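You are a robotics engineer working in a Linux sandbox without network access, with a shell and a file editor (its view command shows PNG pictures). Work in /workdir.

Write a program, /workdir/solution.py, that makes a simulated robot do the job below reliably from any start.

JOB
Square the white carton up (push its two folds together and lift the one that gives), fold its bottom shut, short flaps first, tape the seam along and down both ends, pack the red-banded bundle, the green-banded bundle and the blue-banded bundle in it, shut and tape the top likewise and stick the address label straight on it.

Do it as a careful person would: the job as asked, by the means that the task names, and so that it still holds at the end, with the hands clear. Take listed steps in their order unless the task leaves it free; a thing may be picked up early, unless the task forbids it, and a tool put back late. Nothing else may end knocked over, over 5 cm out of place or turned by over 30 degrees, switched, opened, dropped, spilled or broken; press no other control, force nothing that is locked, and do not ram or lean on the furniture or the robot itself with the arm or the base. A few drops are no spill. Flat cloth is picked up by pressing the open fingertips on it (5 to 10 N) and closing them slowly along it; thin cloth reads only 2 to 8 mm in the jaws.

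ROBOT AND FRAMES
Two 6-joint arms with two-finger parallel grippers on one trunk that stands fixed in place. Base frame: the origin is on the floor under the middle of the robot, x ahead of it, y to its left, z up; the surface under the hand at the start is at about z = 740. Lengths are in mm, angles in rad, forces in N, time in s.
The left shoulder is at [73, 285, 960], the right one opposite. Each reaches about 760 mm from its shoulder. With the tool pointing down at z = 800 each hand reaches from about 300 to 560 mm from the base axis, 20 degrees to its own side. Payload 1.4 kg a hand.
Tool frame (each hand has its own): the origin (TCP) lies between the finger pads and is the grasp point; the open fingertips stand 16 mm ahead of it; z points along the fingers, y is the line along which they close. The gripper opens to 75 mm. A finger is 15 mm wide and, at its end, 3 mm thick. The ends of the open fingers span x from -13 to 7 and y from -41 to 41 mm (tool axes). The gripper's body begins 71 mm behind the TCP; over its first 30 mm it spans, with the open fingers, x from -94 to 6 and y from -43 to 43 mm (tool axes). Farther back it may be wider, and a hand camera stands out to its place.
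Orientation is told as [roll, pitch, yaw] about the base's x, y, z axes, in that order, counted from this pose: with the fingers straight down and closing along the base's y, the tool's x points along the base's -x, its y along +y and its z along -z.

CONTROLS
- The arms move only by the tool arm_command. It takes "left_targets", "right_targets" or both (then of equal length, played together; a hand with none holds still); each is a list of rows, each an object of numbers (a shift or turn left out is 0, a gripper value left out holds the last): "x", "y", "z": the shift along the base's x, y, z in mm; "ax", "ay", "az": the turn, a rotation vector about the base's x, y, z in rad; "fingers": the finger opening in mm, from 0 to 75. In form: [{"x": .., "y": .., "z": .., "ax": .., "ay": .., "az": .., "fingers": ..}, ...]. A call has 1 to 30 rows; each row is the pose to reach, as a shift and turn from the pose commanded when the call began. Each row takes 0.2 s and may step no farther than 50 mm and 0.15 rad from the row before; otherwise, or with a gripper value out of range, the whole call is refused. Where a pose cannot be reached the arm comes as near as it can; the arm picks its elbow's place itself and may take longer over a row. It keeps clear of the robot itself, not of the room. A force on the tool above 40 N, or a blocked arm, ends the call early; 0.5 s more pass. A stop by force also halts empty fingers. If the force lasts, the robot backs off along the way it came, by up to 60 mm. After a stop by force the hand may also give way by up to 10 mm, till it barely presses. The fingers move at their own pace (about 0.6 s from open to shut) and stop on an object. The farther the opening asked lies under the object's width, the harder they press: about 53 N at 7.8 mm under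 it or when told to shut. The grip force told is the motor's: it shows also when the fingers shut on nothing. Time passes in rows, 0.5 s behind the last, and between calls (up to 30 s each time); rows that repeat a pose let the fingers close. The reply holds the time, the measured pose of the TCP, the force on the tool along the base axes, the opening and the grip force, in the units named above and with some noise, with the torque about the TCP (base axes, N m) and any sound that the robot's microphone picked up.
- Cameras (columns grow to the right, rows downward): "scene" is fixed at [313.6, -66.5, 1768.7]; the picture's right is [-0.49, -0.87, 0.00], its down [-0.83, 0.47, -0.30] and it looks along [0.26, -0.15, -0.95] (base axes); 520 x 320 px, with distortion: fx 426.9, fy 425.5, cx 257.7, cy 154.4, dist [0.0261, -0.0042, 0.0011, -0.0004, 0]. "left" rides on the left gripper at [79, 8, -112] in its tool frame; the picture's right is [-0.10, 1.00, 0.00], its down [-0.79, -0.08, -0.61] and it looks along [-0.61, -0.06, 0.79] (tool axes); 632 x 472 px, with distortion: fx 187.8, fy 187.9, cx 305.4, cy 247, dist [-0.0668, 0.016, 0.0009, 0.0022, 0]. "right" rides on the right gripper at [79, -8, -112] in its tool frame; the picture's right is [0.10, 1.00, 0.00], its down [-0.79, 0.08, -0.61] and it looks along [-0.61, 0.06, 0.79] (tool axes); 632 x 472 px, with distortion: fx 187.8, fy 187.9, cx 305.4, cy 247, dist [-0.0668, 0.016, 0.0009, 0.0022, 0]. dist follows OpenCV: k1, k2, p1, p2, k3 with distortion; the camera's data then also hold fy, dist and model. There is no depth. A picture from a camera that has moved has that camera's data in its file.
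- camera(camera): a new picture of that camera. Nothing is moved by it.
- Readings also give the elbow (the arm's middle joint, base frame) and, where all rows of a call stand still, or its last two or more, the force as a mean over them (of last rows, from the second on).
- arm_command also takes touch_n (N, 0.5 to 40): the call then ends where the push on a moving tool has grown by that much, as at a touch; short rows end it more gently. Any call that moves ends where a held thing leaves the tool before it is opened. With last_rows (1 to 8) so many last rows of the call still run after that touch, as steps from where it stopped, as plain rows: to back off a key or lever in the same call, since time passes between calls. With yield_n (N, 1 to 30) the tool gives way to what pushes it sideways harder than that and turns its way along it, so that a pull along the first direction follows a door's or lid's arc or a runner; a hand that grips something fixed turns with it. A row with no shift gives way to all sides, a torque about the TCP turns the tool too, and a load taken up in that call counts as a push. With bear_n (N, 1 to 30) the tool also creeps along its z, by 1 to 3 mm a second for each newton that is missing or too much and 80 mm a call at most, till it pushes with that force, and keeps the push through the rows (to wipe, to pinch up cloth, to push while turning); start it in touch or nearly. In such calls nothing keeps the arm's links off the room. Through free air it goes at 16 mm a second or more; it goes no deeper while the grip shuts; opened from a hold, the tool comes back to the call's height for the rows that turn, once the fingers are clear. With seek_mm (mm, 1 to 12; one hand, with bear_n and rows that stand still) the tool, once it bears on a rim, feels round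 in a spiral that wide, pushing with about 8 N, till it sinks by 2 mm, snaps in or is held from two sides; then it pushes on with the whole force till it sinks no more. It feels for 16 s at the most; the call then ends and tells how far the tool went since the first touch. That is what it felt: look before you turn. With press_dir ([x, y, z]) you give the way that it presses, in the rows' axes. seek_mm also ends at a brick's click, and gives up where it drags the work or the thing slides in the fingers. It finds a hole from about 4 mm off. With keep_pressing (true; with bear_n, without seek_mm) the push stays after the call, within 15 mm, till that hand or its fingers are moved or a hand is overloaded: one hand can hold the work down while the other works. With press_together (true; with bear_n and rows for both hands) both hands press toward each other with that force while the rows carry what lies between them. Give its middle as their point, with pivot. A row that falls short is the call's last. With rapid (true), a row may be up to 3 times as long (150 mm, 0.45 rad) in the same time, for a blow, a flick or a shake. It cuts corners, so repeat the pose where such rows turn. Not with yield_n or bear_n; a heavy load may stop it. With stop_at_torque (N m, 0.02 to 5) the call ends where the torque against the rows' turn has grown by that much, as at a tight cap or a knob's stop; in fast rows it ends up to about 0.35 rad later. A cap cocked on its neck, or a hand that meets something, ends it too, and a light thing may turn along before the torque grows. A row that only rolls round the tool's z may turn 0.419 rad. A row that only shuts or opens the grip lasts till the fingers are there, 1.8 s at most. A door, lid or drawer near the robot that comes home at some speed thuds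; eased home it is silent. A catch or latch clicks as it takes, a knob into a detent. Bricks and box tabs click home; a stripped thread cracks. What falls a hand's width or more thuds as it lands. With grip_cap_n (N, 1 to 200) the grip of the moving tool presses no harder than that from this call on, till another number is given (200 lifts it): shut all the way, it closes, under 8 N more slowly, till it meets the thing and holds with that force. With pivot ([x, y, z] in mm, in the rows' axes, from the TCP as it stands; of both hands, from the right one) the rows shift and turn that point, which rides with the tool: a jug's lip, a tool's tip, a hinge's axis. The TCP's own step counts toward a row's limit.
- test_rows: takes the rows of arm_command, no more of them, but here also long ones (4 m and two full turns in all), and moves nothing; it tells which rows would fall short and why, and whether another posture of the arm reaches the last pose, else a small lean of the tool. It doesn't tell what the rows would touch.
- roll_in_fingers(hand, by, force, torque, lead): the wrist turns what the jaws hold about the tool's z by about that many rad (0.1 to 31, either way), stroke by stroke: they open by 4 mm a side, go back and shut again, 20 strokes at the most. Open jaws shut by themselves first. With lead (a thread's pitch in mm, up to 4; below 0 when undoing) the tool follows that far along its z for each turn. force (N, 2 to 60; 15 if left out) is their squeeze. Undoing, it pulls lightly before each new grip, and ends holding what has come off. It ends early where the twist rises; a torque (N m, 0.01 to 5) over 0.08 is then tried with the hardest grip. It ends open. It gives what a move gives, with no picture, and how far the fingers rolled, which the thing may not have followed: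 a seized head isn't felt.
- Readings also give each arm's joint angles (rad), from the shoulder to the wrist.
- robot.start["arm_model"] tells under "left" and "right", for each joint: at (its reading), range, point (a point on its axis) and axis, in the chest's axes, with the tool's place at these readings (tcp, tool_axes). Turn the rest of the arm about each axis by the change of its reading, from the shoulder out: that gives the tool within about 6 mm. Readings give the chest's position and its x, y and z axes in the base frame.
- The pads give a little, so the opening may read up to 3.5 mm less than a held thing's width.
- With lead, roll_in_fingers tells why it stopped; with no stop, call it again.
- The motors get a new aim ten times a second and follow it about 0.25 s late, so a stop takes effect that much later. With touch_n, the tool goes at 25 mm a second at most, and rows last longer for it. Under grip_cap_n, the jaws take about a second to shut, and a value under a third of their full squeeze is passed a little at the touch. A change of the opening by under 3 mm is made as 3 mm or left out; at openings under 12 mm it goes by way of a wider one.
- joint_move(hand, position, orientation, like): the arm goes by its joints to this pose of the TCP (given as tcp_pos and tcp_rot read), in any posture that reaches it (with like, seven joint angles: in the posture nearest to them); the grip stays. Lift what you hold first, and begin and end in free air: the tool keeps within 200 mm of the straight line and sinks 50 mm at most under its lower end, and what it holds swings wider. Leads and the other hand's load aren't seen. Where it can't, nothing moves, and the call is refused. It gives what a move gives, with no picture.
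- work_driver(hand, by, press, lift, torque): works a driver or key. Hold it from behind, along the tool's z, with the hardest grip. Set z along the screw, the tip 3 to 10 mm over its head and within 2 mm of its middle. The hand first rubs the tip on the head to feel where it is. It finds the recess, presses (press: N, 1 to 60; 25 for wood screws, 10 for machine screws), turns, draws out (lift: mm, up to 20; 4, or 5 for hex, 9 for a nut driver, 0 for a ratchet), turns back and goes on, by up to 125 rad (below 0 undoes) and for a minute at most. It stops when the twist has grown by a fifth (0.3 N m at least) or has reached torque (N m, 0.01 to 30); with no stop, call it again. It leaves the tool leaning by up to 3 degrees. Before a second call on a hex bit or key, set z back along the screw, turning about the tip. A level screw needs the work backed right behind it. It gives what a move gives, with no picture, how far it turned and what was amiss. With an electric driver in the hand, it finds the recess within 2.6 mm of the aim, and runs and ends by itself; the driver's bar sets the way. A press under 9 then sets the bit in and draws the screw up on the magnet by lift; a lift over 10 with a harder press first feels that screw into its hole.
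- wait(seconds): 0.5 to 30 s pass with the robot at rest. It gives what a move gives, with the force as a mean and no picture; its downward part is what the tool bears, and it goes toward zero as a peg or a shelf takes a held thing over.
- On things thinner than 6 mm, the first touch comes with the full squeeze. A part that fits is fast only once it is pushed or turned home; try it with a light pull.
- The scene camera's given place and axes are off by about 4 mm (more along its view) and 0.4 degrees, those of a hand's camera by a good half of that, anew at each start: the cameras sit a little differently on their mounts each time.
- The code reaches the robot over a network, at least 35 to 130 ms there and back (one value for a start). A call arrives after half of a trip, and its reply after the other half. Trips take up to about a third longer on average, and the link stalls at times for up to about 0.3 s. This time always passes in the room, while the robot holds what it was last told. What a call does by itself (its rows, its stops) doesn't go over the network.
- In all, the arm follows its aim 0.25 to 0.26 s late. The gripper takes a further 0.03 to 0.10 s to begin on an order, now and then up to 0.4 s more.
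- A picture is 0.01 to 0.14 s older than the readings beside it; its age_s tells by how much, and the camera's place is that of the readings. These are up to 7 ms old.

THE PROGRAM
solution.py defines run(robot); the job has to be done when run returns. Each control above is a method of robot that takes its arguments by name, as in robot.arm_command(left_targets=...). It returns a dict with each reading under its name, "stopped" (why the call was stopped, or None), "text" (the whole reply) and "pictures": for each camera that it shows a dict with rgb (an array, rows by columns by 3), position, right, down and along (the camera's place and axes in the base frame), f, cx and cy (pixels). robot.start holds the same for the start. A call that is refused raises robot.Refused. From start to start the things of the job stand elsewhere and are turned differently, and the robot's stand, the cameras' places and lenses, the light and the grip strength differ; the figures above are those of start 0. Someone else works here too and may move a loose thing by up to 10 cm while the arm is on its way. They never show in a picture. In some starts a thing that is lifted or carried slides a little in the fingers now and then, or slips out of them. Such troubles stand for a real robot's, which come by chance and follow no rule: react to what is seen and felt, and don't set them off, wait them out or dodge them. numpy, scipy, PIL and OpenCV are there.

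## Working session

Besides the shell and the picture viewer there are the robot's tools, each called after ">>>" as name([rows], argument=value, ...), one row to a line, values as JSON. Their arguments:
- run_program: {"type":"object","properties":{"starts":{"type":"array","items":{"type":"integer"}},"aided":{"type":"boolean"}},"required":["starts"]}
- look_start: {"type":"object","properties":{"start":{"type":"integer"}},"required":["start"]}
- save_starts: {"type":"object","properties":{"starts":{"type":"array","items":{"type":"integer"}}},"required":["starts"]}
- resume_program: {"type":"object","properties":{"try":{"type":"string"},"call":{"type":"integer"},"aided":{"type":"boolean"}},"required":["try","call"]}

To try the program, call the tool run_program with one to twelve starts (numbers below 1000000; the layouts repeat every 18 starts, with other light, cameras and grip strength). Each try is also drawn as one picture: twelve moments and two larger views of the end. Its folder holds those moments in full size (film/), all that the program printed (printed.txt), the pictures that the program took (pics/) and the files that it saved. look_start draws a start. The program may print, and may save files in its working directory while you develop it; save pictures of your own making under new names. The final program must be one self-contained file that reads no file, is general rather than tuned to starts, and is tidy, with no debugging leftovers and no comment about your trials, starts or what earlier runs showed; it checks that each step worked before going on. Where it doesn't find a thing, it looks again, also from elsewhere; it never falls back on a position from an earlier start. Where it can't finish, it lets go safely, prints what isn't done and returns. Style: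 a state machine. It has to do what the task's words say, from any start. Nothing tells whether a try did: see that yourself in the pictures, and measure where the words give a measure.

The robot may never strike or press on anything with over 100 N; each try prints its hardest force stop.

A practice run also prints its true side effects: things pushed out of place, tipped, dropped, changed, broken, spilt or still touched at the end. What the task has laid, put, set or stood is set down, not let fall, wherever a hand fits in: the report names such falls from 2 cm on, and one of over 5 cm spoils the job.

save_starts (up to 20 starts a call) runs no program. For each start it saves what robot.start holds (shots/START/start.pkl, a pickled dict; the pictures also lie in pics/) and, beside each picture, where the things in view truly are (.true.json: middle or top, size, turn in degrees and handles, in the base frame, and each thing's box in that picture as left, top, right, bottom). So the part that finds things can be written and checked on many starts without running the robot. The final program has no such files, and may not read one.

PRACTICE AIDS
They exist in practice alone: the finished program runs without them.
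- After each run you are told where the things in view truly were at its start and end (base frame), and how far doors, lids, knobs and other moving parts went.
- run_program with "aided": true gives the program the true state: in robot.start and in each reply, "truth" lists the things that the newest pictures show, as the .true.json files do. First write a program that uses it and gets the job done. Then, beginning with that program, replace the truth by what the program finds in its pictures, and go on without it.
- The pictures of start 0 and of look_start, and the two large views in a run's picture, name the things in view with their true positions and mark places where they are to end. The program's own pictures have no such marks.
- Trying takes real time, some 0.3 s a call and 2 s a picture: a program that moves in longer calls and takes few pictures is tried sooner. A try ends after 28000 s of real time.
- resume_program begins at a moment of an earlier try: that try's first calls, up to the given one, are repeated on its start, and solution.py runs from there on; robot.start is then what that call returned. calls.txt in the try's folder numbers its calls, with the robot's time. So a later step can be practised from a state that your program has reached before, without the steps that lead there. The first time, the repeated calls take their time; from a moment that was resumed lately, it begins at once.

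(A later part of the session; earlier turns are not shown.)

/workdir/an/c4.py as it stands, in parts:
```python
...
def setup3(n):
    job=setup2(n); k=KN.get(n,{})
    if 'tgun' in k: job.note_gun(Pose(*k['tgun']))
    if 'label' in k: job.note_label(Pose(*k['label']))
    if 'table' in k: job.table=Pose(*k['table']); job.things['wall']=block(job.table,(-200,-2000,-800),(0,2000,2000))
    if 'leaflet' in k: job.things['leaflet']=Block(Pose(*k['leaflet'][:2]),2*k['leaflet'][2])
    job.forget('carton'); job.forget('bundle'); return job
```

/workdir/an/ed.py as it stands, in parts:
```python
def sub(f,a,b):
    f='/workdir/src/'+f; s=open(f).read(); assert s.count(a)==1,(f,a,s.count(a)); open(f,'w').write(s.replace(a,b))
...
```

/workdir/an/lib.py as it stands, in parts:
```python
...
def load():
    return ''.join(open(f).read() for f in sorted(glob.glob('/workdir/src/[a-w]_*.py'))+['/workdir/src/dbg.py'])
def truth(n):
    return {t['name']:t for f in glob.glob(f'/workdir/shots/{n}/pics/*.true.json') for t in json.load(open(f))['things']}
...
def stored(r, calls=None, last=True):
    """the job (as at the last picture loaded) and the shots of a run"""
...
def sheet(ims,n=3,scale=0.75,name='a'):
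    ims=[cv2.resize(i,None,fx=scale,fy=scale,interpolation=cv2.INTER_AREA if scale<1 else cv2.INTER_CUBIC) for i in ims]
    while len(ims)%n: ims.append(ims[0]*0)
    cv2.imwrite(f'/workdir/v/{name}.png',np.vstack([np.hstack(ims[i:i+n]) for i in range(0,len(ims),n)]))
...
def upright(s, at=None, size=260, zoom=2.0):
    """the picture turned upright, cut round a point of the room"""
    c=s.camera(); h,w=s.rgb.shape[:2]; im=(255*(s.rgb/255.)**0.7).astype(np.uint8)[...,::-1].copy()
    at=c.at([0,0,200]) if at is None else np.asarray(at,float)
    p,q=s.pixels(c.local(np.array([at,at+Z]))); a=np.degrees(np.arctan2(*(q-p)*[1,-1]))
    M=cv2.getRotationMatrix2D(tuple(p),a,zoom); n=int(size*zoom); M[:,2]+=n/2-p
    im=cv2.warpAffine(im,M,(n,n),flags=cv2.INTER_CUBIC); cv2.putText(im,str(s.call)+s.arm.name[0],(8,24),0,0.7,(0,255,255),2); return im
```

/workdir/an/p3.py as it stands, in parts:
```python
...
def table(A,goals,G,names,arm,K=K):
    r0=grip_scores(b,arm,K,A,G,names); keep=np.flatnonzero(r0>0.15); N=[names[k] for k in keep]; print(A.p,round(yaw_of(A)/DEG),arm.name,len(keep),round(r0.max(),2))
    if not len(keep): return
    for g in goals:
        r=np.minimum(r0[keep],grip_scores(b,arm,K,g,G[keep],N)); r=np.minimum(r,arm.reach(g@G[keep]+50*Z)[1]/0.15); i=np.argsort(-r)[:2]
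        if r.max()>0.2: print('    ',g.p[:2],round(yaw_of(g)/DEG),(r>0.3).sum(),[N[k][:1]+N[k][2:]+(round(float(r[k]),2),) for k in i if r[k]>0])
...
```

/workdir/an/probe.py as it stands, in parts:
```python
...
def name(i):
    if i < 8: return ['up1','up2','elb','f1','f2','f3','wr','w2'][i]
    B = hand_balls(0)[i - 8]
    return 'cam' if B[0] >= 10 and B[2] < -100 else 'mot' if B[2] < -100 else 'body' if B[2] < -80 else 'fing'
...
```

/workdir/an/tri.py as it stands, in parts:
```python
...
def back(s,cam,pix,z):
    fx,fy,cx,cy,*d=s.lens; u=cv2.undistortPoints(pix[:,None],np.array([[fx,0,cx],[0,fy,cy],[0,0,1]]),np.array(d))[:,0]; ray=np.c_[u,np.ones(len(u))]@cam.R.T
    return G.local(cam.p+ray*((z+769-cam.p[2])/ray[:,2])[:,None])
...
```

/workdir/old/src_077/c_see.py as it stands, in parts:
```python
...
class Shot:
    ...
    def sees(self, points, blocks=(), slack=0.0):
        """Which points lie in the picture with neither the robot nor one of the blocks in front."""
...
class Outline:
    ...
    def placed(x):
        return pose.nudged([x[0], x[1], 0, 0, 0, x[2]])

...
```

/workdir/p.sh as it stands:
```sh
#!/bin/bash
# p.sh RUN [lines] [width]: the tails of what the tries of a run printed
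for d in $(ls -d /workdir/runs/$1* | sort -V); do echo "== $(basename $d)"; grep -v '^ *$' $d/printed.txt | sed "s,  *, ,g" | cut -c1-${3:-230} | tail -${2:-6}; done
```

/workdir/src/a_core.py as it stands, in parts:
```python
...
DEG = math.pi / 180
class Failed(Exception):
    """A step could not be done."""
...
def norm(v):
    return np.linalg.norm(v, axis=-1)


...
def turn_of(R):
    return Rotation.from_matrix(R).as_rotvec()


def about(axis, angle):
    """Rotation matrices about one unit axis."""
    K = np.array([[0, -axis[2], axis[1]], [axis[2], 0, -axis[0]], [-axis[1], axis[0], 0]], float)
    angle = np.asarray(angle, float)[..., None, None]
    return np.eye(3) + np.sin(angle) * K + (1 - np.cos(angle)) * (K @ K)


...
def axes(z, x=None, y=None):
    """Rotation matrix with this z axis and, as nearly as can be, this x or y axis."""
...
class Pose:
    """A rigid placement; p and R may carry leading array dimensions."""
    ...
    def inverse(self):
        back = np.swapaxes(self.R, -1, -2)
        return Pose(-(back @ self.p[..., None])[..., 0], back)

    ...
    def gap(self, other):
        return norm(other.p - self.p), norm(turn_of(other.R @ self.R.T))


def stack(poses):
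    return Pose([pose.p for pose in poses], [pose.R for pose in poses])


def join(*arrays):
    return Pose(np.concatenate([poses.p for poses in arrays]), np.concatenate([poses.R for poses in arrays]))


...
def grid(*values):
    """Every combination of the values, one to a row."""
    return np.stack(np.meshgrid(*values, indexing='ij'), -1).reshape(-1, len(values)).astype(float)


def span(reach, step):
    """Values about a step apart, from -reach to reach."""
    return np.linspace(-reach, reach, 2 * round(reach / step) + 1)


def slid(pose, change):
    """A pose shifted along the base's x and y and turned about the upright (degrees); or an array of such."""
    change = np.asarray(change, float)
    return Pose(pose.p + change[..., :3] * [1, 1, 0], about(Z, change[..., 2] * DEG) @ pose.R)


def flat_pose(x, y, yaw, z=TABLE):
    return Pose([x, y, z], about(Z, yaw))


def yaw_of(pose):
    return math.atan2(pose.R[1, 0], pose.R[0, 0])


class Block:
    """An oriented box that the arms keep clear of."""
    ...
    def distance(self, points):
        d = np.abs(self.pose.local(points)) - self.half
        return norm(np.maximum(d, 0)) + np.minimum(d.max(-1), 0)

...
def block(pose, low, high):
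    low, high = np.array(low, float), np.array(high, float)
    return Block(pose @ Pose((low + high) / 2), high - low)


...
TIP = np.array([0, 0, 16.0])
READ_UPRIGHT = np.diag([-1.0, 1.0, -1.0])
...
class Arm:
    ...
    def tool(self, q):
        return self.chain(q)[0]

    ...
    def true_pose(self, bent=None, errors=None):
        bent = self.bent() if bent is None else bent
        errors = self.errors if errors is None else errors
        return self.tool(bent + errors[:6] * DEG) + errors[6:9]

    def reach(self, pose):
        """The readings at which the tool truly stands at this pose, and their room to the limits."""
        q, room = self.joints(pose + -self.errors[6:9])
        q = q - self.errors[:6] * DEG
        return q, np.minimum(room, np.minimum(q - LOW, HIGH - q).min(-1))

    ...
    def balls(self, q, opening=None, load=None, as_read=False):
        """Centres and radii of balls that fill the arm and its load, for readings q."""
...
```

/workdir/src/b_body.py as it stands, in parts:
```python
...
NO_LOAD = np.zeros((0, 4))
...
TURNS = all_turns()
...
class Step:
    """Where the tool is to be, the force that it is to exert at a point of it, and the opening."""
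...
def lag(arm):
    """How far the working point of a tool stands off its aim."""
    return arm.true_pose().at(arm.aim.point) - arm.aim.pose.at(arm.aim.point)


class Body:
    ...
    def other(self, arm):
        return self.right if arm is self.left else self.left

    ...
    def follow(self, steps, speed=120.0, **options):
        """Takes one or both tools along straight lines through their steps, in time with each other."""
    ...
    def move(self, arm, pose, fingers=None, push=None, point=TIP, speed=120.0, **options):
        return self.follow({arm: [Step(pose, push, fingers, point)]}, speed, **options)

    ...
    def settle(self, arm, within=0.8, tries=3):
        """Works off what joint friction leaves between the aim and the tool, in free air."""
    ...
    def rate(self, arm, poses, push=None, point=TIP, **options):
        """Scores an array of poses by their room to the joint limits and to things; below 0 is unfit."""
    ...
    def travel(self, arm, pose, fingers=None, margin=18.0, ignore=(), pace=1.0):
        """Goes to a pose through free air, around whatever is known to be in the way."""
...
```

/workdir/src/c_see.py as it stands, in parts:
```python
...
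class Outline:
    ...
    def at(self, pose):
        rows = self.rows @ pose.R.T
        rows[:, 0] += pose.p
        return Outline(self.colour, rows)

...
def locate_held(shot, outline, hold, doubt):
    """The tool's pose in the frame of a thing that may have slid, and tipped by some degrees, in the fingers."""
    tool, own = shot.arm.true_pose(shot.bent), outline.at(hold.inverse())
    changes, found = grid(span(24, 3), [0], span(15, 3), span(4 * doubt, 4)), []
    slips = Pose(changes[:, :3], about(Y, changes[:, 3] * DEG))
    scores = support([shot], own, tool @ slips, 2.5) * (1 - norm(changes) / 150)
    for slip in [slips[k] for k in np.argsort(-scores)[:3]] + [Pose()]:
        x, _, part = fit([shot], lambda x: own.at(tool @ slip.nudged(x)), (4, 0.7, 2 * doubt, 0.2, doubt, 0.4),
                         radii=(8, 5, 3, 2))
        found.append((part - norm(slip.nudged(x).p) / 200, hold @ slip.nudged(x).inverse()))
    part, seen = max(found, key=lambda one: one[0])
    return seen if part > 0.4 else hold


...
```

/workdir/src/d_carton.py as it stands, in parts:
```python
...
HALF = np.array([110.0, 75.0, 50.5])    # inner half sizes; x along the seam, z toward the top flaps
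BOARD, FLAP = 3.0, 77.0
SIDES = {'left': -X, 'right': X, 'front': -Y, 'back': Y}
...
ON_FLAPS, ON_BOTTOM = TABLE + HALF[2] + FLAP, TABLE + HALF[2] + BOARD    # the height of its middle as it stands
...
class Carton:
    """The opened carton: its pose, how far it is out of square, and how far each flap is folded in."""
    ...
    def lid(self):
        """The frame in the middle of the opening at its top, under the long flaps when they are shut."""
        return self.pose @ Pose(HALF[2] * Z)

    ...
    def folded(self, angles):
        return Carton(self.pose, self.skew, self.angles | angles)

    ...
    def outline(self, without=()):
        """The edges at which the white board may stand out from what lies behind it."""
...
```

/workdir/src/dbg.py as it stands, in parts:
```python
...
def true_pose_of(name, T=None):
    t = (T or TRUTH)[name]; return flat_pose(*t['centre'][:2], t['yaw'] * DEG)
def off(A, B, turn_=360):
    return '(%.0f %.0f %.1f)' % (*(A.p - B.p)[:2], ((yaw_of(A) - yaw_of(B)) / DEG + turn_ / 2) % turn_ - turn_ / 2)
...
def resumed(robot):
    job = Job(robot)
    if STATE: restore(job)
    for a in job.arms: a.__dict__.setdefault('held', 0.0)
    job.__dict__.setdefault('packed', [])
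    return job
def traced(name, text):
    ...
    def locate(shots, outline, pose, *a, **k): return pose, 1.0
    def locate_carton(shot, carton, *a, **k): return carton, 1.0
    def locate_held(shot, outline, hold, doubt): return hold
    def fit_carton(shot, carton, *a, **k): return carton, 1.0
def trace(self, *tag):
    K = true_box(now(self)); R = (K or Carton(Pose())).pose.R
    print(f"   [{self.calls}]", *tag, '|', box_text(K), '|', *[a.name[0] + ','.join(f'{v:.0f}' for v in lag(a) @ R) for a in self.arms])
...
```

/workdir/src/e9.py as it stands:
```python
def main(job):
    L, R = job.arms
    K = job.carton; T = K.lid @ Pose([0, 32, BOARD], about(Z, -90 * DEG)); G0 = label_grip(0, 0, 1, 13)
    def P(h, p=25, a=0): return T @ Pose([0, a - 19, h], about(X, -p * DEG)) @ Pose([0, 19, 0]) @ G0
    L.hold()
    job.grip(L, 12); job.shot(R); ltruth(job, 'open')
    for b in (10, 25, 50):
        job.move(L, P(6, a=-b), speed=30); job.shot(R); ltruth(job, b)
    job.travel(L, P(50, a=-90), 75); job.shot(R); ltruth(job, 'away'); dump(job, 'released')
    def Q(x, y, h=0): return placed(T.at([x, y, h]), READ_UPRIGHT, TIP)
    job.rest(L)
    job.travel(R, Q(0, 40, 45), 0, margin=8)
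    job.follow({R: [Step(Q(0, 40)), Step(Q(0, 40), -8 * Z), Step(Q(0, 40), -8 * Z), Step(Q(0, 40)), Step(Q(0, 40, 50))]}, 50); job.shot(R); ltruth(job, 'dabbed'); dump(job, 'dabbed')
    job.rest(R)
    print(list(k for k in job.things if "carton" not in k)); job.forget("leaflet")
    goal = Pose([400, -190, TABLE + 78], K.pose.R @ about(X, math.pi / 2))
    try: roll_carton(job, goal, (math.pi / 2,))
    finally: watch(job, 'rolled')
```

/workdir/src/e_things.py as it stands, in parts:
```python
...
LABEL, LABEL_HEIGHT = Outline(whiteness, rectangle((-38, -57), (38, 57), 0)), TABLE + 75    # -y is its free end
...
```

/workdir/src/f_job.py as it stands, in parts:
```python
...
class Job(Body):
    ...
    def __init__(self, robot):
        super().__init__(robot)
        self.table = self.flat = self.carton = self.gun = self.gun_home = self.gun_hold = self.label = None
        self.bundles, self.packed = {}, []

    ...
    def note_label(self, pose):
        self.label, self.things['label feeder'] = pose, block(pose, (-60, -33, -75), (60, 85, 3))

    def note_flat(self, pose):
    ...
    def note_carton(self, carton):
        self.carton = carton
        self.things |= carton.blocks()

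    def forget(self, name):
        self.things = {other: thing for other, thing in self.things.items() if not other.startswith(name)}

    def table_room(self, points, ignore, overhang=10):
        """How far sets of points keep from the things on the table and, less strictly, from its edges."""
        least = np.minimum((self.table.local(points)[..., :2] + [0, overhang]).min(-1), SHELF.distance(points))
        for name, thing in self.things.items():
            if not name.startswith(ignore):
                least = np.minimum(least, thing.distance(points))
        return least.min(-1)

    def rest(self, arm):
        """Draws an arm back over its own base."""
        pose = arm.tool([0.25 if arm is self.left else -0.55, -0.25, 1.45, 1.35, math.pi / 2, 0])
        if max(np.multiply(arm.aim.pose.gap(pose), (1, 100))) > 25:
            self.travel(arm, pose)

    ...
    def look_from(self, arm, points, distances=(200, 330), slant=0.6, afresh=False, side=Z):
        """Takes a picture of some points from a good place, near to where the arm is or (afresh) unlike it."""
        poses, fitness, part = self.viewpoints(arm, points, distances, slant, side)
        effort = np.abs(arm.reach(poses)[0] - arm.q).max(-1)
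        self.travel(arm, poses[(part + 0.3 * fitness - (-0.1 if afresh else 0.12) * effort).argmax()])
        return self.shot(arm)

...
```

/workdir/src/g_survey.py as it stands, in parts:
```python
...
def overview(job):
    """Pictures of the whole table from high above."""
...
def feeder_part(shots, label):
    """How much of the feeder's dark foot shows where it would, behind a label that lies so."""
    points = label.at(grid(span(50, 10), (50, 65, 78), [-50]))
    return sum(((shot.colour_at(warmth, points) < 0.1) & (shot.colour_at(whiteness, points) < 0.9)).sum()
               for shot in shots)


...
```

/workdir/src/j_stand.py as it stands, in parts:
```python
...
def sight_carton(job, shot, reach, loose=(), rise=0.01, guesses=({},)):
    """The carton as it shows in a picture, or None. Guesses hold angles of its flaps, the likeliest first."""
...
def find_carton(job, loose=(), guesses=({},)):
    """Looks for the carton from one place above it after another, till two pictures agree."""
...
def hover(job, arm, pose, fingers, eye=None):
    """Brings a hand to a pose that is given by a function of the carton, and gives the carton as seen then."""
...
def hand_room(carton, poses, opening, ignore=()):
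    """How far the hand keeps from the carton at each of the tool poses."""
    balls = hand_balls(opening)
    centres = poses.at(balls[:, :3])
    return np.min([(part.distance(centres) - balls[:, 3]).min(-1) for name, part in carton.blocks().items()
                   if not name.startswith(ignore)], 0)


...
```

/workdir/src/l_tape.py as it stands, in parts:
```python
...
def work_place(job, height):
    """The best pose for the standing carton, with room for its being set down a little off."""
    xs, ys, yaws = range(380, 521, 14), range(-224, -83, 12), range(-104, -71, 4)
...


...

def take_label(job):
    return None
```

```bash
cd /workdir && ./p.sh 110 30 130 | head -14; cat > /tmp/a.py <<'E'
exec(open('/workdir/an/lib.py').read()); exec(load())
job,sh=stored('110',None)
sel=[s for s in sh if s.arm.name=='right'][:6]
ims=[upright(s,[462,-215,860],130,2.0) for s in sel[:4]]
sheet(ims,4,1)
for s in sel: print(s.truth.get('address label',{}).get('foot_top_z'))
E
python3 /tmp/a.py
```

```text
== 110_start6
[810] 50 address [ 461. -223. 845.] -175/1 label f [ 609. -128. 777.] -135/0 l -0,-2,-6 F-0,-1,-0 o12.2 r -1,1,1 F1,0,0 o49.9
[812] away address [ 461. -223. 845.] -175/1 label f [ 609. -128. 777.] -135/0 l 1,1,-1 F1,-1,-1 o75.0 r -1,1,1 F0,-1,1 o49.9
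[816] dabbed address [ 461. -223. 845.] -175/0 label f [ 609. -128. 777.] -135/0 l 1,-0,-2 F1,-0,-0 o75.0 r -2,0,-5 F2,-0,-2 o0.0
['label feeder', 'leaflet', 'wall', 'gun body', 'gun handle']
 [817] roll [0.68] [ 400. -190. 818.] [ 400. -190. 818.11] | [ 430. -225. 791.] yaw -84 th 92 L90 R90 F90 B90 | l0,1,-2 r2,0,1
STOP 818 stopped in row 12 (right hand): the arm was blocked; the commanded pose is now the measured one
LEAN 818 right up to 36 N forearm 
STOP 820 stopped in row 8 (right hand): the arm was blocked; the commanded pose is now the measured one
LEAN 820 right up to 17 N forearm 
STOP 822 stopped in row 5 (right hand): the arm was blocked; the commanded pose is now the measured one
LEAN 822 right up to 10 N forearm 
[825] rolled address [ 461. -223. 845.] -175/0 label f [ 609. -128. 777.] -135/0 l 1,-1,-2 F-0,0,-0 o75.0 r 1,-1,-2 F-4,4,-1 o0.0
end 825
[845.0, 863.0]
[845.0, 855.0]
[845.0, 846.0]
[845.0, 846.0]
[845.0, 846.0]
[845.0, 845.0]
```

View /workdir/v/a.png

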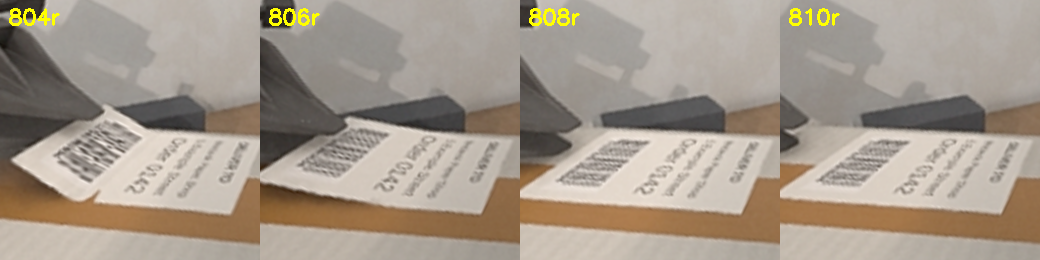

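```bash
cd /workdir && cat src/g_survey.py src/l_gun.py; sed -n 30,40p an/c4.py
```

```text
# ---------------------------------------------------------------- getting to know the place

def overview(job):
    """Pictures of the whole table from high above."""
    arm, shots = job.right, []
    for heading, roll in ((0.55, 1.2), (1.0, 0), (0.15, -1.6), (-0.4, -1.2), (-1.0, -1.7), (-1.0, 1.2)):
        job.travel(arm, arm.tool([heading, -0.1, 1.45, 1.5, math.pi / 2, roll]))
        shots.append(job.shot(arm))
    return shots


def find_flat(shots):
    """The flat carton's pose and the sightings of it, in pictures that are not yet calibrated."""
    guesses = [search([shot], FLAT, flat_pose(350, -250, 0), (240, 300), 90, 20) for shot in shots]
    guesses += [slid(guess, (0, 0, 180)) for guess in guesses]
    seen = [list(filter(None, (sighting(shot, FLAT.at(guess)) for shot in shots))) for guess in guesses]
    return max(zip(guesses, seen), key=lambda pair: sum(len(one[1]) for one in pair[1]))


def find_table(shots, things):
    """The frame in the table's front left corner, x along its front, given places of things that lie on it."""
    changes = grid(np.arange(-560, -30, 6), [0], span(24, 1.5))
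    poses = flat_pose(*things.mean(0)[:2], 0) @ Pose(R=about(Z, (changes[:, 2] - 135) * DEG)) @ Pose(changes * X)
    poses = poses[poses.inverse().at(things)[..., 0].min(-1) > 15]
    side = poses[support(shots, TABLE_SIDE, poses, 7).argmax()]
    x = fit(shots, lambda x: TABLE_SIDE.at(side.nudged([x[0], 0, 0, 0, 0, x[1]])), (8, 2))[0]
    side = side.nudged([x[0], 0, 0, 0, 0, x[1]])
    depths = side.local(things)[:, 1].min() + np.arange(-260, -18, 3.0)
    points = side.at(grid(depths, np.arange(20, 900, 10), [0])[:, [1, 0, 2]])
    total, count = 0, 0
    for shot in shots:
        white, warm = (shot.colour_at(colour, points).reshape(len(depths), -1, 8) for colour in (whiteness, warmth))
        step = sum(np.abs((values[4:] - values[:-4]).mean(-1)) for values in (np.log(white + 0.1), warm))
        usual = middle(white[warm > 0.3])
        wood = ((warm[4:] > 0.3) & (white[:-4] < 1.25 * usual + 0.6)).all(-1) & np.isfinite(step)
        total, count = total + np.where(wood, np.minimum(step, 0.2), 0).sum(-1), count + wood.sum(-1)
    return side @ Pose(depths[2 + (total / (count + 15)).argmax()] * Y)


def feeder_part(shots, label):
    """How much of the feeder's dark foot shows where it would, behind a label that lies so."""
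    points = label.at(grid(span(50, 10), (50, 65, 78), [-50]))
    return sum(((shot.colour_at(warmth, points) < 0.1) & (shot.colour_at(whiteness, points) < 0.9)).sum()
               for shot in shots)


def place_things(job, shots):
    """Finds the things on the table in pictures, and notes them as obstacles. Gives the names of those not found."""
    missing = []
    for colour in BANDS:
        pose = locate_bundle(shots, colour, flat_pose(500, -50, 0), (300, 400))
        job.note_bundle(colour, pose) if pose else missing.append(f'the {colour}-banded bundle')
    pose, part = locate(shots, LABEL, flat_pose(640, -50, 0, LABEL_HEIGHT), (260, 360), 90, 9)
    pose = max((pose, slid(pose, (0, 0, 180))), key=lambda one: feeder_part(shots, one))
    job.note_label(pose) if part > 0.4 else missing.append('the label')
    pose, part = locate(shots, GUN, flat_pose(200, -550, 0, GUN_HEIGHT), (260, 240), 180, 12)
    job.note_gun(pose) if part > 0.4 else missing.append('the tape gun')
    pose, part = locate(shots, LEAFLET, flat_pose(520, -380, -125 * DEG), (260, 340), 60, 18)
    if part > 0.4:
        job.things['leaflet'] = block(pose @ LEAN, (-215, 0, -30), (215, 312, 4))
    job.table = find_table(shots, np.array([pose.p for pose in (job.flat, *job.bundles.values())]))
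    job.things['wall'] = block(job.table, (-200, -2000, -800), (0, 2000, 2000))
    return missing


def varied_views(job, arm, count):
    """Tool poses that show the flat carton from postures as unlike as can be, in a short order."""
    poses, _, part = job.viewpoints(arm, job.flat.at(FLAT.points[::8]), (200, 430), 0.45, count=15000)
    q = arm.reach(poses)[0]
    q = q[(job.clearance(arm, q) > 45) & (part > min(0.6, 0.8 * part.max()))]
    chosen, order = [arm.q], [arm.q]
    while len(chosen) <= min(count, len(q)):
        chosen.append(q[np.min([norm((q - one) * [1.5, 1.5, 1.5, 1, 1, 0.6]) for one in chosen], 0).argmax()])
    chosen.pop(0)
    while chosen:
        order.append(chosen.pop(int(np.argmin([np.abs(one - order[-1]).max() for one in chosen]))))
    return [arm.true_pose(one) for one in order[1:]]


def study_arm(job, arm, sightings):
    """Learns an arm's errors by looking at the flat carton from many sides. Gives the pictures."""
    shots = []
    for pose in varied_views(job, arm, 10):
        job.travel(arm, pose, margin=30)
        shots.append(job.shot(arm))
        seen = sighting(shots[-1], FLAT.at(job.flat))
        if seen:
            sightings.append(seen)
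            job.flat = calibrate(sightings, FLAT, job.flat)[0]
    return shots


def survey(job):
    """Finds the things, and learns from the flat carton how far the arms are off their readings."""
    job.rest(job.left)
    job.shot(job.left)
    shots = overview(job)
    guess, sightings = find_flat(shots)
    if len(sightings) < 2:
        raise Failed('the flat carton is not in sight')
    job.flat = calibrate(sightings, FLAT, guess)[0]
    job.note_flat(job.flat)
    place_things(job, shots)
    for arm in (job.right, job.left):
        study_arm(job, arm, sightings)
        job.rest(arm)
    if len(sightings) < 12:
        raise Failed('the flat carton was not seen often enough')
    missing = place_things(job, overview(job))
    if missing:
        raise Failed('not found: ' + ', '.join(missing))
    return shelve


# ---------------------------------------------------------------- handling the tape gun

GUN_MIDDLE = Pose([-31.4, -6.2, 0])
GUN_BALLS = np.array([(*about(Z, k * 60 * DEG) @ (26 * X), 30) for k in range(6)]
                     + [(110, -62, z, 13) for z in (-16, 0, 16)] + [(70, -35, z, 18) for z in (-12, 12)]
                     + [(x, -24, 0, 16) for x in range(-70, -181, -22)])
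WORKING_GRIPS = grid((-80, -88), (-6, -3, 0, 4), (0, -10, 10), [0])
OTHER_GRIPS = grid((-80, -92, -105, -120, -140, -165), span(40, 10), (0, -10, 10, -20, 20, -30, 30), (0, 180))


def gun_grip(x=-86, tilt=0, roll=0, spin=0):
    """A grip of the gun's handle from its upper side; without spin, the camera is toward the hub."""
    R = about(X, roll * DEG) @ about(Y, -tilt * DEG) @ axes(-Z, x=X) @ about(Z, spin * DEG)
    return Pose([x, -24, 0], R) @ Pose(4 * Z)


def gun_scores(job, poses, grips):
    """Scores grips of the gun where it lies, and the way down to them."""
    options = dict(opening=50, load=NO_LOAD, touching=True, ignore=('arm', 'gun'))
    return np.minimum(*(job.rate(job.right, poses @ grips + height * Z, **options) for height in (0, 50)))


def grip_worth(job, rows):
    """Scores rows of gun_grip's arguments for taking the gun up; the nearer to square and to the hub, the better."""
    grips, balls = stack([gun_grip(*row) for row in rows]), hand_balls(50)
    centres = grips.at(balls[:, :3])
    room = (np.maximum(norm(centres[..., :2]) - 56, centres[..., 2] - 28) - balls[:, 3]).min(-1)    # to the roll
    score = np.minimum(np.minimum(gun_scores(job, job.gun, grips), room / 6), 0.8)
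    return np.where(score > 0.1, score - np.abs(rows - [-84, -2, 0, 0]) @ [1 / 250, 1 / 200, 1 / 60, 0], -9)


def gun_places(job):
    """Free places for the gun round its home, and how far each is from it; 1 is out of place."""
    changes = grid(span(132, 12), span(132, 12), np.arange(-24, 85, 6))
    places = slid(job.gun_home @ GUN_MIDDLE, changes) @ GUN_MIDDLE.inverse()
    cost = np.maximum(norm(changes[:, :2]) / 50, np.abs(changes[:, 2]) / 30) + norm(changes) / 1000
    points, home = places.at(GUN_BALLS[:, :3]), job.gun_home.at(GUN_BALLS[:, :3])
    beyond = job.table.local(points)[..., 0].max(-1) - job.table.local(home)[:, 0].max()
    room = job.table_room(points[:, :11], ('gun',))
    free = (room > min(25, room[cost.argmin()] - 3)) & (beyond < 25)
    return places[free], cost[free]


def find_gun(job):
    """Looks for the gun where it was last, and then all over the table. Its home moves with it."""
    last = job.gun
    shot = job.look_from(job.right, last.at(GUN.points[::4]), (220, 330), 0.75)
    pose, part = locate([shot], GUN, last, 125, 45, 12)
    if part < 0.45:
        pose, part = locate(overview(job), GUN, flat_pose(250, -500, 0, GUN_HEIGHT), (320, 300), 180, 14)
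    if part < 0.4:
        raise Failed('the tape gun is lost')
    job.note_gun(pose)
    if not job.gun_home or last.gap(pose)[0] > 25:
        job.gun_home = pose @ last.inverse() @ (job.gun_home or last)


def check_hold(job):
    job.gun_hold = job.see_hold(job.right, GUN, job.gun_hold, GUN_BALLS, 0.3)


def pick_gun(job, x, tilt, roll, spin):
    arm, planned, grip = job.right, job.gun, gun_grip(x, tilt, roll, spin)
    job.travel(arm, planned @ grip + 55 * Z, 50)
    pose, part = locate([job.shot(arm)], GUN, planned, 30, 10, 6, rise=5)
    if part < 0.35 or arm.reach(pose @ grip)[1] < -0.02:
        raise Failed('the tape gun is not where it was')
    job.move(arm, pose @ grip + 35 * Z)
    job.settle(arm, 1.5)
    job.move(arm, pose @ grip, speed=60)
    job.settle(arm, 2)
    if arm.true_pose().p[2] > arm.aim.pose.p[2] + 5 or not 17 < job.grip(arm, 0) < 29:
        job.grip(arm, 50)
        job.shift(arm, 55 * Z)
        raise Failed('the tape gun was not gripped')
    job.forget('gun')
    job.gun_hold = gun_grip(x, tilt, 0, spin)
    arm.hold(job.gun_hold, GUN_BALLS, 4)
    job.shift(arm, 25 * Z, speed=50)
    check_hold(job)


def lay_gun(job, goal):
    """Lays the gun down till the table bears it, and lets go."""
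    arm = job.right
    job.travel(arm, goal @ job.gun_hold + 25 * Z, margin=12, pace=0.7)
    check_hold(job)
    pose = goal @ job.gun_hold
    job.move(arm, pose + 15 * Z)
    job.settle(arm, 3, 2)
    job.move(arm, pose, speed=40)
    job.move(arm, pose, push=-4.5 * Z, speed=40)
    job.grip(arm, 50)
    job.note_gun(goal)
    job.gun_hold = None
    job.move(arm, pose + 55 * Z, speed=80)


def nearest_place(job, places, cost, hold):
    """The place of least cost at which the gun can be laid down with a hold, and that cost."""
    among = np.flatnonzero(job.right.reach(places @ hold)[1] > 0.04)
    among = among[np.argsort(cost[among])[:150]]
    score = gun_scores(job, places[among], hold)
    total = np.where(score > 0.25, cost[among] + 0.3 * np.maximum(0.8 - score, 0), 9)
    return (places[among[total.argmin()]], total.min()) if len(among) else (None, 9)


def move_gun(job, places, cost):
    """Takes the gun with any grip that serves, and lays it at the best of some places."""
    worth, options = grip_worth(job, OTHER_GRIPS), []
    for number in np.argsort(-worth)[:40]:
        if worth[number] > -9:
            goal, price = nearest_place(job, places, cost, gun_grip(*OTHER_GRIPS[number] * [1, 1, 0, 1]))
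            options.append((price - worth[number], goal, OTHER_GRIPS[number]))
    price, goal, row = min(options, key=lambda option: option[0], default=(9, None, None))
    job.trace('move gun', round(price, 2), row)
    if price > 5:
        raise Failed('the hand does not get at the tape gun')
    pick_gun(job, *row)
    lay_gun(job, goal)


def take_gun(job):
    """Takes the gun for taping; first it is turned, if the wrist does not reach round to that grip."""
    find_gun(job)
    worth = grip_worth(job, WORKING_GRIPS)
    if worth.max() > 0.1:
        pick_gun(job, *WORKING_GRIPS[worth.argmax()])
        return tape
    places, cost = gun_places(job)
    among = np.flatnonzero(job.right.reach(places @ gun_grip(tilt=-2))[1] > 0.16)
    among = among[np.argsort(cost[among])[:300]]
    among = among[gun_scores(job, places[among], gun_grip(tilt=-2)) > 0.8]
    move_gun(job, places[among], cost[among])
    return take_gun


def put_gun_down(job):
    goal, price = nearest_place(job, *gun_places(job), job.gun_hold)
    if price > 5:
        raise Failed('there is no place for the tape gun')
    lay_gun(job, goal)
    return check_tape


def return_gun(job):
    """Sees to it that the gun lies as it was found."""
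    find_gun(job)
    shift, angle = (job.gun @ GUN_MIDDLE).gap(job.gun_home @ GUN_MIDDLE)
    if shift < 38 and angle < 24 * DEG:
        return take_label
    move_gun(job, *gun_places(job))
    return return_gun

KN=pickle.load(open('/workdir/an/known.pkl','rb'))
def setup3(n):
    job=setup2(n); k=KN.get(n,{})
    if 'tgun' in k: job.note_gun(Pose(*k['tgun']))
    if 'label' in k: job.note_label(Pose(*k['label']))
    if 'table' in k: job.table=Pose(*k['table']); job.things['wall']=block(job.table,(-200,-2000,-800),(0,2000,2000))
    if 'leaflet' in k: job.things['leaflet']=Block(Pose(*k['leaflet'][:2]),2*k['leaflet'][2])
    job.forget('carton'); job.forget('bundle'); return job
```

```bash
cd /workdir && cat > src/o_label.py <<'E'


# ---------------------------------------------------------------- the label

def curl(angle, line=-19):
    """Tips the label's far end down about one of the lines where it bends most."""
    return Pose(line * Y, about(X, -np.asarray(angle) * DEG)) @ Pose(-line * Y)


def label_holds():
    """Tool poses, in the label's frame, that pinch its free end from ahead or from a side."""
    headings, spins = grid(span(90, 15) * DEG, (0, math.pi)).T
    aside = np.sin(headings)[:, None]
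    return placed(23 * aside * X - (43 + 3 * np.abs(aside)) * Y, about(Z, headings) @ axes(Y, y=Z) @ about(Z, spins),
                  TIP - 3 * X)


LABEL_HOLDS = label_holds()
LABEL_PLACES = stack([Pose([0, y, BOARD], about(Z, yaw * DEG)) for y, yaw in grid((-32, 32), (-90, 90))])    # on the lid
LABEL_BALLS = np.insert(grid(span(32, 32), span(51, 34), (0, -22)), 3, 9, 1)
THIRDS = np.digitize(LABEL.points[:, 1], (-19, 19))
DROOPING = LABEL[THIRDS == 0] + LABEL[THIRDS == 1].at(curl(14)) + LABEL[THIRDS == 2].at(curl(14) @ curl(4, 19))


def taking_path(hold, angle):
    """The tool, in the label's frame: looking at it, before it, round its free end, and having drawn it off."""
    grip, ahead = curl(angle) @ hold + -24 * math.sin(angle * DEG) * Z, hold.R[..., 2]
    return stack([grip + (55 * Z - 45 * ahead), grip + -35 * ahead, grip, grip + [0, -45, 75], grip + [0, -55, 110]])


def laying_path(hold, angle):
    """The tool, in the frame of the label's place: sinking so that its far edge stays put, and drawn back."""
    down = curl(angle) @ hold
    return stack([down + [0, y, z] for y, z in ((18, 64), (18, 43), (8, 30), (2, 15), (0, 4))]
                 + [down + (8 * Z - 45 * hold.R[..., 2])])


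def plan_taking(job, arm, poses):
    """For each of some poses of the carton and each hold: the best score of taking the label, and its angle."""
    angles = np.array([15, 5, 25])
    paths = job.label @ stack([taking_path(LABEL_HOLDS, angle) for angle in angles])
    score = job.rate(arm, paths, opening=30, touching=True, ignore=('arm', 'carton', 'label sheet'))
    centres, radii = arm.balls(arm.reach(paths)[0], 30)
    room = np.array([(Block(pose, 2 * (HALF + BOARD)).distance(centres) - radii).min(-1) for pose in poses])
    score = np.minimum(np.minimum(score, room / 25).min(2), 0.8) - np.abs(angles - 14)[:, None] / 300
    return score.max(1), angles[score.argmax(1)]


def plan_laying(job, arm, poses, holds):
    """For each of some poses of the carton and each hold: the best score of laying the label, its place and angle."""
    own, ways = job.carton.at(Pose()), grid(range(len(LABEL_PLACES.p)), (25, 19, 32))
    paths = stack([own.lid @ LABEL_PLACES[int(k)] @ laying_path(holds, angle)[[0, -2, -1]] for k, angle in ways])
    score = job.rate(arm, poses[:, None, None, None] @ paths, opening=12, load=NO_LOAD, ignore=('arm', 'carton'))
    score = np.minimum(np.minimum(score, hand_room(own, paths, 12) / 6).min(2), 0.8) - np.abs(ways[:, 1:] - 25) / 300
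    return score.max(1), ways[score.argmax(1)]


def plan_label(job, poses):
    """For each of some poses of the carton: the best score of labelling it, the arm, its hold and angle."""
    plans = []
    for arm in job.arms:
        taking, angles = plan_taking(job, arm, poses)
        scores = np.minimum(taking, plan_laying(job, arm, poses, LABEL_HOLDS)[0]) - np.abs(LABEL_HOLDS.p[:, 0]) / 400
        plans.append([(score.max(), arm, LABEL_HOLDS[score.argmax()], angle[score.argmax()])
                      for score, angle in zip(scores, angles)])
    return [max(pair, key=lambda plan: plan[0]) for pair in zip(*plans)]


def plan_push(job, side, far):
    """The score of pushing the shut carton along by one of its walls, the arm, and the poses of its open fingers."""
    carton, wall = job.carton, job.carton.wall(side)
    out, options = wall.R[:, 2], []
    leans, spins, heights = grid(np.arange(-30, 81, 10) * DEG, (0, math.pi), (10, 30)).T
    turns = wall.R @ about(X, leans) @ axes(-Y, y=X) @ about(Z, spins)
    poses = placed(wall.at(heights[:, None] * Y + 25 * Z), turns, TIP)
    for _ in range(4):
        poses += -np.clip(hand_room(carton, poses, 75), -20, 20)[:, None] * out
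    paths = stack([poses + (gap * out + up * Z) for gap, up in ((12, 55), (12, 0), (-far, 0), (15 - far, 0), (15 - far, 55))])
    foot = carton.pose.at(grid(span(113, 38), span(78, 39), [-20])) - np.linspace(20, far, 4)[:, None, None] * out
    for arm in job.arms:
        score = job.rate(arm, paths, opening=75, touching=True, ignore=('arm', 'carton')).min(0)
        score = np.minimum(score, job.table_room(foot, ('carton',), 45).min() / 20) * (hand_room(carton, poses, 75) ** 2 < 9)
        best = (np.minimum(score, 0.8) - np.abs(leans) / 10 - heights / 300).argmax()
        options.append((score[best], arm, paths[:, best]))
    return max(options, key=lambda option: option[0])


def find_label(job):
    """Looks for the label where it was last, and then all over the table."""
    shot = job.look_from(job.right, job.label.at(LABEL.points[::3]), (200, 330), 0.65)
    pose = locate_label([shot], job.label, 125) or locate_label(overview(job), job.label, (300, 360))
    if not pose:
        raise Failed('the label is not on its feeder')
    job.note_label(pose)


def reach_label(job):
    """Pushes the carton aside, if it is in the way of fetching the label or the hand would not get round to it."""
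    job.rest(job.left)
    find_label(job)
    carton = find_carton(job)
    pushes = [(side, far) for side in SIDES for far in (40, 75, 110, 150, 190)]
    poses = stack([carton.pose] + [carton.pose @ Pose(-far * SIDES[side]) for side, far in pushes])
    now, *later = (plan[0] for plan in plan_label(job, poses))
    job.trace('label', round(now, 2), np.round(later, 1))
    options = [(now + 0.25 * (now > 0.3), None, None, None)]
    for number, (side, far) in enumerate(pushes):
        ease, arm, path = plan_push(job, side, far)
        if ease > 0.2:
            options.append((min(later[number], ease + 0.3) - far / 2000, arm, path, poses[number + 1]))
    score, arm, path, goal = max(options, key=lambda option: option[0])
    if arm is None:
        return take_label
    job.rest(job.other(arm))
    job.trace('push', arm.name, goal.p - carton.pose.p, score)
    shift = hover(job, arm, lambda seen: seen.pose @ carton.pose.inverse() @ path[0], 75).pose @ carton.pose.inverse()
    job.follow({arm: [Step(shift @ pose) for pose in path[1:]]}, 70)
    job.note_carton(carton.at(goal))
    return reach_label


def take_label(job):
    """Pinches the label's free end and draws it off the feeder."""
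    score, arm, hold, angle = plan_label(job, stack([job.carton.pose]))[0]
    job.trace(score, arm.name, hold.p, hold.R[:, 1], angle)
    if score < 0:
        raise Failed('no hand gets the label to the carton')
    path = taking_path(hold, angle)
    job.rest(job.other(arm))
    job.travel(arm, job.label @ path[0], 30, margin=12)
    pose, part = locate([job.shot(arm)], LABEL, job.label, 24, 8, 6, rise=6)
    if part < 0.45:
        raise Failed('the label is not where it was')
    job.move(arm, pose @ path[1], speed=80)
    job.settle(arm, 1)
    job.move(arm, pose @ path[2], speed=40)
    if norm(lag(arm)) > 9 or job.grip(arm, 0) > 1.5:
        job.grip(arm, 30)
        job.move(arm, pose @ path[1], speed=40)
        raise Failed('the fingers do not get round the label')
    job.follow({arm: [Step(pose @ one) for one in path[3:]]}, 50)
    job.forget('label sheet')
    job.label_hold = arm, hold
    return stick_label


def pressing_poses(job, arm, spots):
    """The score of pressing on some spots with the shut fingertips, and the tool's poses there."""
    turns = TURNS[TURNS[:, 2, 2] < -0.55]
    poses = placed(spots[:, None], turns, TIP)
    score = job.rate(arm, join(poses, poses + 30 * Z), opening=0, touching=True).min(0)
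    best = (np.minimum(score, 0.6) - 0.4 * turns[:, 2, 2]).argmax()
    return score[best], poses[:, best]


def aim_label(job, arm, hold):
    """Holds the label over its place, by what the other hand sees. Gives that place and the way down to it."""
    number, angle = plan_laying(job, arm, stack([job.carton.pose]), stack([hold]))[1][0, 0]
    place, eye = LABEL_PLACES[int(number)], job.other(arm)
    arm.hold(hold, LABEL_BALLS)
    job.travel(arm, job.carton.lid @ place @ laying_path(hold, angle)[0], margin=10, pace=0.7)
    arm.hold()
    points, last = (arm.aim.pose @ hold.inverse()).at(DROOPING.points[::3]), None
    for attempt in range(5):
        job.settle(arm, 1)
        shot = job.shot(eye) if last else job.look_from(eye, points, (150, 240), 0.85, attempt > 0)
        carton, seen = sight_carton(job, shot, 30, rise=4), locate_held(shot, DROOPING, hold, 4, arm)
        job.trace('aim', carton is not None, seen.p - hold.p, turn_of(seen.R @ hold.R.T) / DEG)
        if carton and seen is not hold:
            hold, last = seen, carton.lid @ place @ laying_path(seen, angle)
            shift, turned = arm.true_pose().gap(last[0])
            if shift < 4 and turned < 2.5 * DEG:
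                return carton.lid @ place, last
            job.move(arm, last[0], speed=60)
        else:
            last = None
    raise Failed('the label is not to be seen in the hand')


def stick_label(job):
    """Lays the label on the lid; the other hand holds it there while the fingers come away from its glue."""
    arm, hold = job.label_hold
    helper = job.other(arm)
    place, path = aim_label(job, arm, hold)
    job.follow({arm: [Step(pose) for pose in path[:-1]]}, 40)
    score, (press,) = pressing_poses(job, helper, place.at([[0, 26, 0]]))
    job.trace('laid', score, press.R[:, 2])
    if score > 0:
        job.travel(helper, press + 35 * Z, 0, margin=8)
        job.follow({helper: [Step(press), Step(press, -8 * Z)]}, 50)
    job.grip(arm, 12)
    job.move(arm, path[-1], speed=30)
    job.label_hold, job.label_place = None, job.carton.lid.inverse() @ place
    job.trace('released')
    if score > 0:
        job.follow({helper: [Step(press), Step(press + 50 * Z)]}, 80)
    return press_label


def see_label(job, arm):
    """The label's pose on the lid."""
    for attempt in range(3):
        place = job.carton.lid @ job.label_place
        shot = job.look_from(arm, place.at(LABEL.points[::3]), (170, 260), 0.85, attempt > 0)
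        carton = sight_carton(job, shot, 30, rise=4)
        if carton:
            pose, part = locate([shot], LABEL, carton.lid @ job.label_place, 18, 12, 4)
            job.trace('label', part, (carton.lid.inverse() @ pose).p, yaw_of(carton.lid.inverse() @ pose) / DEG)
            if part > 0.4:
                return carton.lid.inverse() @ pose
    raise Failed('the label is not to be seen on the carton')


def press_label(job):
    """Presses the label on all over, and sees that it lies straight and wholly on the lid."""
    spots = grid((-25, 0, 25), (40, 0, -40), [0])
    arm = max(job.arms, key=lambda one: one.reach(placed((job.carton.lid @ job.label_place).p, READ_UPRIGHT, TIP))[1])
    job.rest(job.other(arm))
    label = see_label(job, arm)
    poses = pressing_poses(job, arm, (job.carton.lid @ label).at(spots))[1]
    job.travel(arm, poses[0] + 30 * Z, 0, margin=10)
    for pose in poses:
        job.follow({arm: [Step(pose + 25 * Z), Step(pose), *[Step(pose, -10 * Z)] * 3, Step(pose), Step(pose + 25 * Z)]}, 80)
    label = see_label(job, arm)
    job.rest(arm)
    if abs(label.R[0, 0]) > math.sin(6 * DEG) or (np.abs(label.at(LABEL.points)[:, :2]) > HALF[:2] + BOARD + 1).any():
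        print('The label is stuck on, but it does not lie straight on the lid.')
    return None
E
cat > /tmp/e.py <<'E'
import sys; sys.path.insert(0,'/workdir/an')
from ed import *
sub('l_tape.py','''

def take_label(job):
    return None
''','')
sub('l_gun.py','return take_label','return reach_label')
sub('f_job.py',"""        self.label, self.things['label feeder'] = pose, block(pose, (-60, -33, -75), (60, 85, 3))
""","""        self.label = pose
        self.things |= {'label sheet': block(pose, (-38, -57, -2), (38, 57, 2)),
                        'feeder head': block(pose, (-28, -25, -40), (28, 85, 0)),
                        'feeder foot': block(pose, (-60, -25, -75), (60, 85, -40))}
""")
sub('f_job.py',"""self.gun_hold = self.label = None
""","""self.gun_hold = None
        self.label = self.label_hold = self.label_place = None
""")
sub('c_see.py','''def locate_held(shot, outline, hold, doubt):''','''def locate_held(shot, outline, hold, doubt, arm=None):''')
sub('c_see.py','''    tool, own = shot.arm.true_pose(shot.bent), outline.at(hold.inverse())''','''    tool, own = (arm or shot.arm).true_pose(), outline.at(hold.inverse())''')
sub('g_survey.py','''def place_things(job, shots):''','''def locate_label(shots, pose, reach):
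    """The pose of the label on its feeder, or None."""
    pose, part = locate(shots, LABEL, pose, reach, 90, 9)
    return max((pose, slid(pose, (0, 0, 180))), key=lambda one: feeder_part(shots, one)) if part > 0.4 else None


def place_things(job, shots):''')
sub('g_survey.py','''    pose, part = locate(shots, LABEL, flat_pose(640, -50, 0, LABEL_HEIGHT), (260, 360), 90, 9)
    pose = max((pose, slid(pose, (0, 0, 180))), key=lambda one: feeder_part(shots, one))
    job.note_label(pose) if part > 0.4 else missing.append('the label')
''','''    pose = locate_label(shots, flat_pose(640, -50, 0, LABEL_HEIGHT), (260, 360))
    job.note_label(pose) if pose else missing.append('the label')
''')
sub('dbg.py',"    def locate_held(shot, outline, hold, doubt): return hold","    def locate_held(shot, outline, hold, doubt, arm=None): return hold + 0\n    def locate_label(shots, pose, reach): return pose")
sub('dbg.py',"    job.__dict__.setdefault('packed', [])","    job.__dict__.setdefault('packed', [])\n    if 'label feeder' in job.things: job.forget('label'); job.note_label(job.label)")
E
python3 /tmp/e.py; grep -n "'label" src/[a-w]_*.py | grep -v o_label
cat > an/j3.py <<'E'
exec(open('/workdir/an/c4.py').read())
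rng=np.random.default_rng(int(sys.argv[1]))
for n in map(int,sys.argv[2:]) if sys.argv[2:] else range(18):
    job=setup3(n); L=true_pose_of('address label') ; L.p[2]=LABEL_HEIGHT; job.note_label(L)
    W=slid(work_place(job,ON_BOTTOM),rng.uniform(-1,1,3)*[15,15,6]+[0,0,3]); job.note_carton(Carton(W).folded({(s,e):math.pi/2 for s in SIDES for e in(1,-1)}))
    out=f'{n} {np.round(L.p[:2])} {yaw_of(L)/DEG:.0f} carton {np.round(W.p[:2])}'; t=time.time()
    for it in range(3):
        carton=job.carton
        pushes = [(side, far) for side in SIDES for far in (40, 75, 110, 150, 190)]
        poses = stack([carton.pose] + [carton.pose @ Pose(-far * SIDES[side]) for side, far in pushes])
        now, *later = (plan[0] for plan in plan_label(job, poses))
        options = [(now + 0.25 * (now > 0.3), None, None, None,None)]
        for number, (side, far) in enumerate(pushes):
            ease, arm, path = plan_push(job, side, far)
            if ease > 0.2: options.append((min(later[number], ease + 0.3) - far / 2000, arm, path, poses[number + 1],(side,far,round(float(ease),2))))
        score, arm, path, goal,txt = max(options, key=lambda option: option[0])
        if now<0.3: out+=f' [{now:.1f}]'
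        if arm is None: break
        out+=f' push {arm.name[0]} {txt}'; job.note_carton(carton.at(goal))
    s,arm,hold,a=plan_label(job,stack([job.carton.pose]))[0]
    k,la=plan_laying(job, arm, stack([job.carton.pose]), stack([hold]))[1][0,0]
    place=job.carton.lid@LABEL_PLACES[int(k)]; P=place@laying_path(hold,la)[-2]
    arm.q=arm.reach(P)[0]; arm.sent=arm.tool(arm.q); arm.fingers=12
    ps=pressing_poses(job,job.other(arm),place.at([[0,26,0]]))
    print(out,f'=> {s:.2f} {arm.name} h{math.degrees(math.atan2(-hold.R[0,2],hold.R[1,2])):.0f} up{hold.R[2,1]:.0f} a{a} place {k:.0f} {la:.0f} press {ps[0]:.2f} {ps[1].R[0,2,2]:.2f} t{time.time()-t:.0f}',flush=True)
E
timeout 550 python3 an/j3.py 0
```

```text
src/f_job.py:23:        self.things |= {'label sheet': block(pose, (-38, -57, -2), (38, 57, 2)),
0 [ 766. -201.] -109 carton [ 510. -159.] [-1.0] push l ('left', 150, 1.0) => 0.57 right h-30 up1 a5 place 1 32 press 0.56 -0.65 t3
1 [763. -82.] -155 carton [ 491. -119.] [-0.3] push r ('back', 75, 0.63) => 0.70 left h45 up-1 a15 place 2 32 press 0.74 -1.00 t4
2 [667. -33.] -127 carton [ 509. -157.] [-0.2] push l ('left', 40, 1.0) => 0.76 left h15 up-1 a15 place 0 25 press 0.77 -1.00 t4
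3 [ 632. -172.] -129 carton [ 491. -167.] [-1.1] push r ('back', 190, 0.59) => 0.78 left h-15 up-1 a15 place 2 25 press 1.00 -1.00 t5
4 [ 689. -204.] -125 carton [ 517. -178.] [-1.3] push r ('back', 190, 0.83) => 0.79 left h-0 up-1 a15 place 0 25 press 0.76 -1.00 t5
5 [679.  99.] -129 carton [ 426. -153.] => 0.75 left h30 up1 a15 place 0 25 press 0.87 -1.00 t2
6 [ 590. -110.] -135 carton [ 472. -202.] [0.2] push r ('back', 40, 0.54) => 0.79 left h-0 up-1 a15 place 0 25 press 0.98 -1.00 t4
7 [ 709. -129.] -126 carton [ 495. -123.] [-0.3] push r ('back', 110, 1.0) => 0.78 left h-15 up-1 a15 place 2 25 press 1.00 -1.00 t4
8 [ 660. -149.] -109 carton [ 411. -227.] [-0.0] push r ('back', 110, 1.0) => 0.79 left h-0 up-1 a15 place 0 25 press 0.99 -1.00 t5
9 [735. -76.] -134 carton [ 520. -122.] [-0.3] push l ('left', 40, 1.0) [0.0] => 0.00 left h-0 up-1 a5 place 0 25 press 0.77 -1.00 t4
10 [ 645. -217.] -109 carton [ 470. -155.] [-1.4] push r ('right', 75, 1.0) => 0.68 right h75 up-1 a15 place 0 32 press 0.89 -0.94 t4
11 [ 725. -115.] -141 carton [ 513. -127.] [-0.8] push r ('back', 75, 0.52) => 0.79 left h-0 up1 a15 place 0 25 press 0.76 -1.00 t4
12 [ 741. -181.] -140 carton [ 506. -140.] [-1.4] push r ('back', 150, 0.25) => 0.71 right h30 up-1 a25 place 0 32 press -0.14 -0.82 t4
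13 [ 667. -176.] -138 carton [ 502. -162.] [-0.8] push r ('back', 150, 0.83) => 0.79 left h-0 up1 a15 place 0 25 press 0.76 -1.00 t4
14 [ 590. -110.] -135 carton [ 439. -181.] => 0.76 left h-15 up-1 a15 place 0 32 press 1.00 -1.00 t2
15 [ 626. -145.] -135 carton [ 462. -184.] push l ('left', 75, 1.0) => 0.79 left h-0 up-1 a15 place 0 25 press 0.82 -1.00 t3
16 [ 680. -128.] -164 carton [ 494. -154.] [-1.4] push l ('left', 110, 1.0) => 0.70 left h45 up-1 a15 place 0 32 press 0.73 -1.00 t4
17 [ 773. -175.] -120 carton [ 498. -141.] [-0.8] push l ('left', 110, 1.0) [-0.4] push r ('back', 110, 1.0) => 0.73 right h15 up-1 a25 place 0 32 press -0.35 -0.70 t6
```

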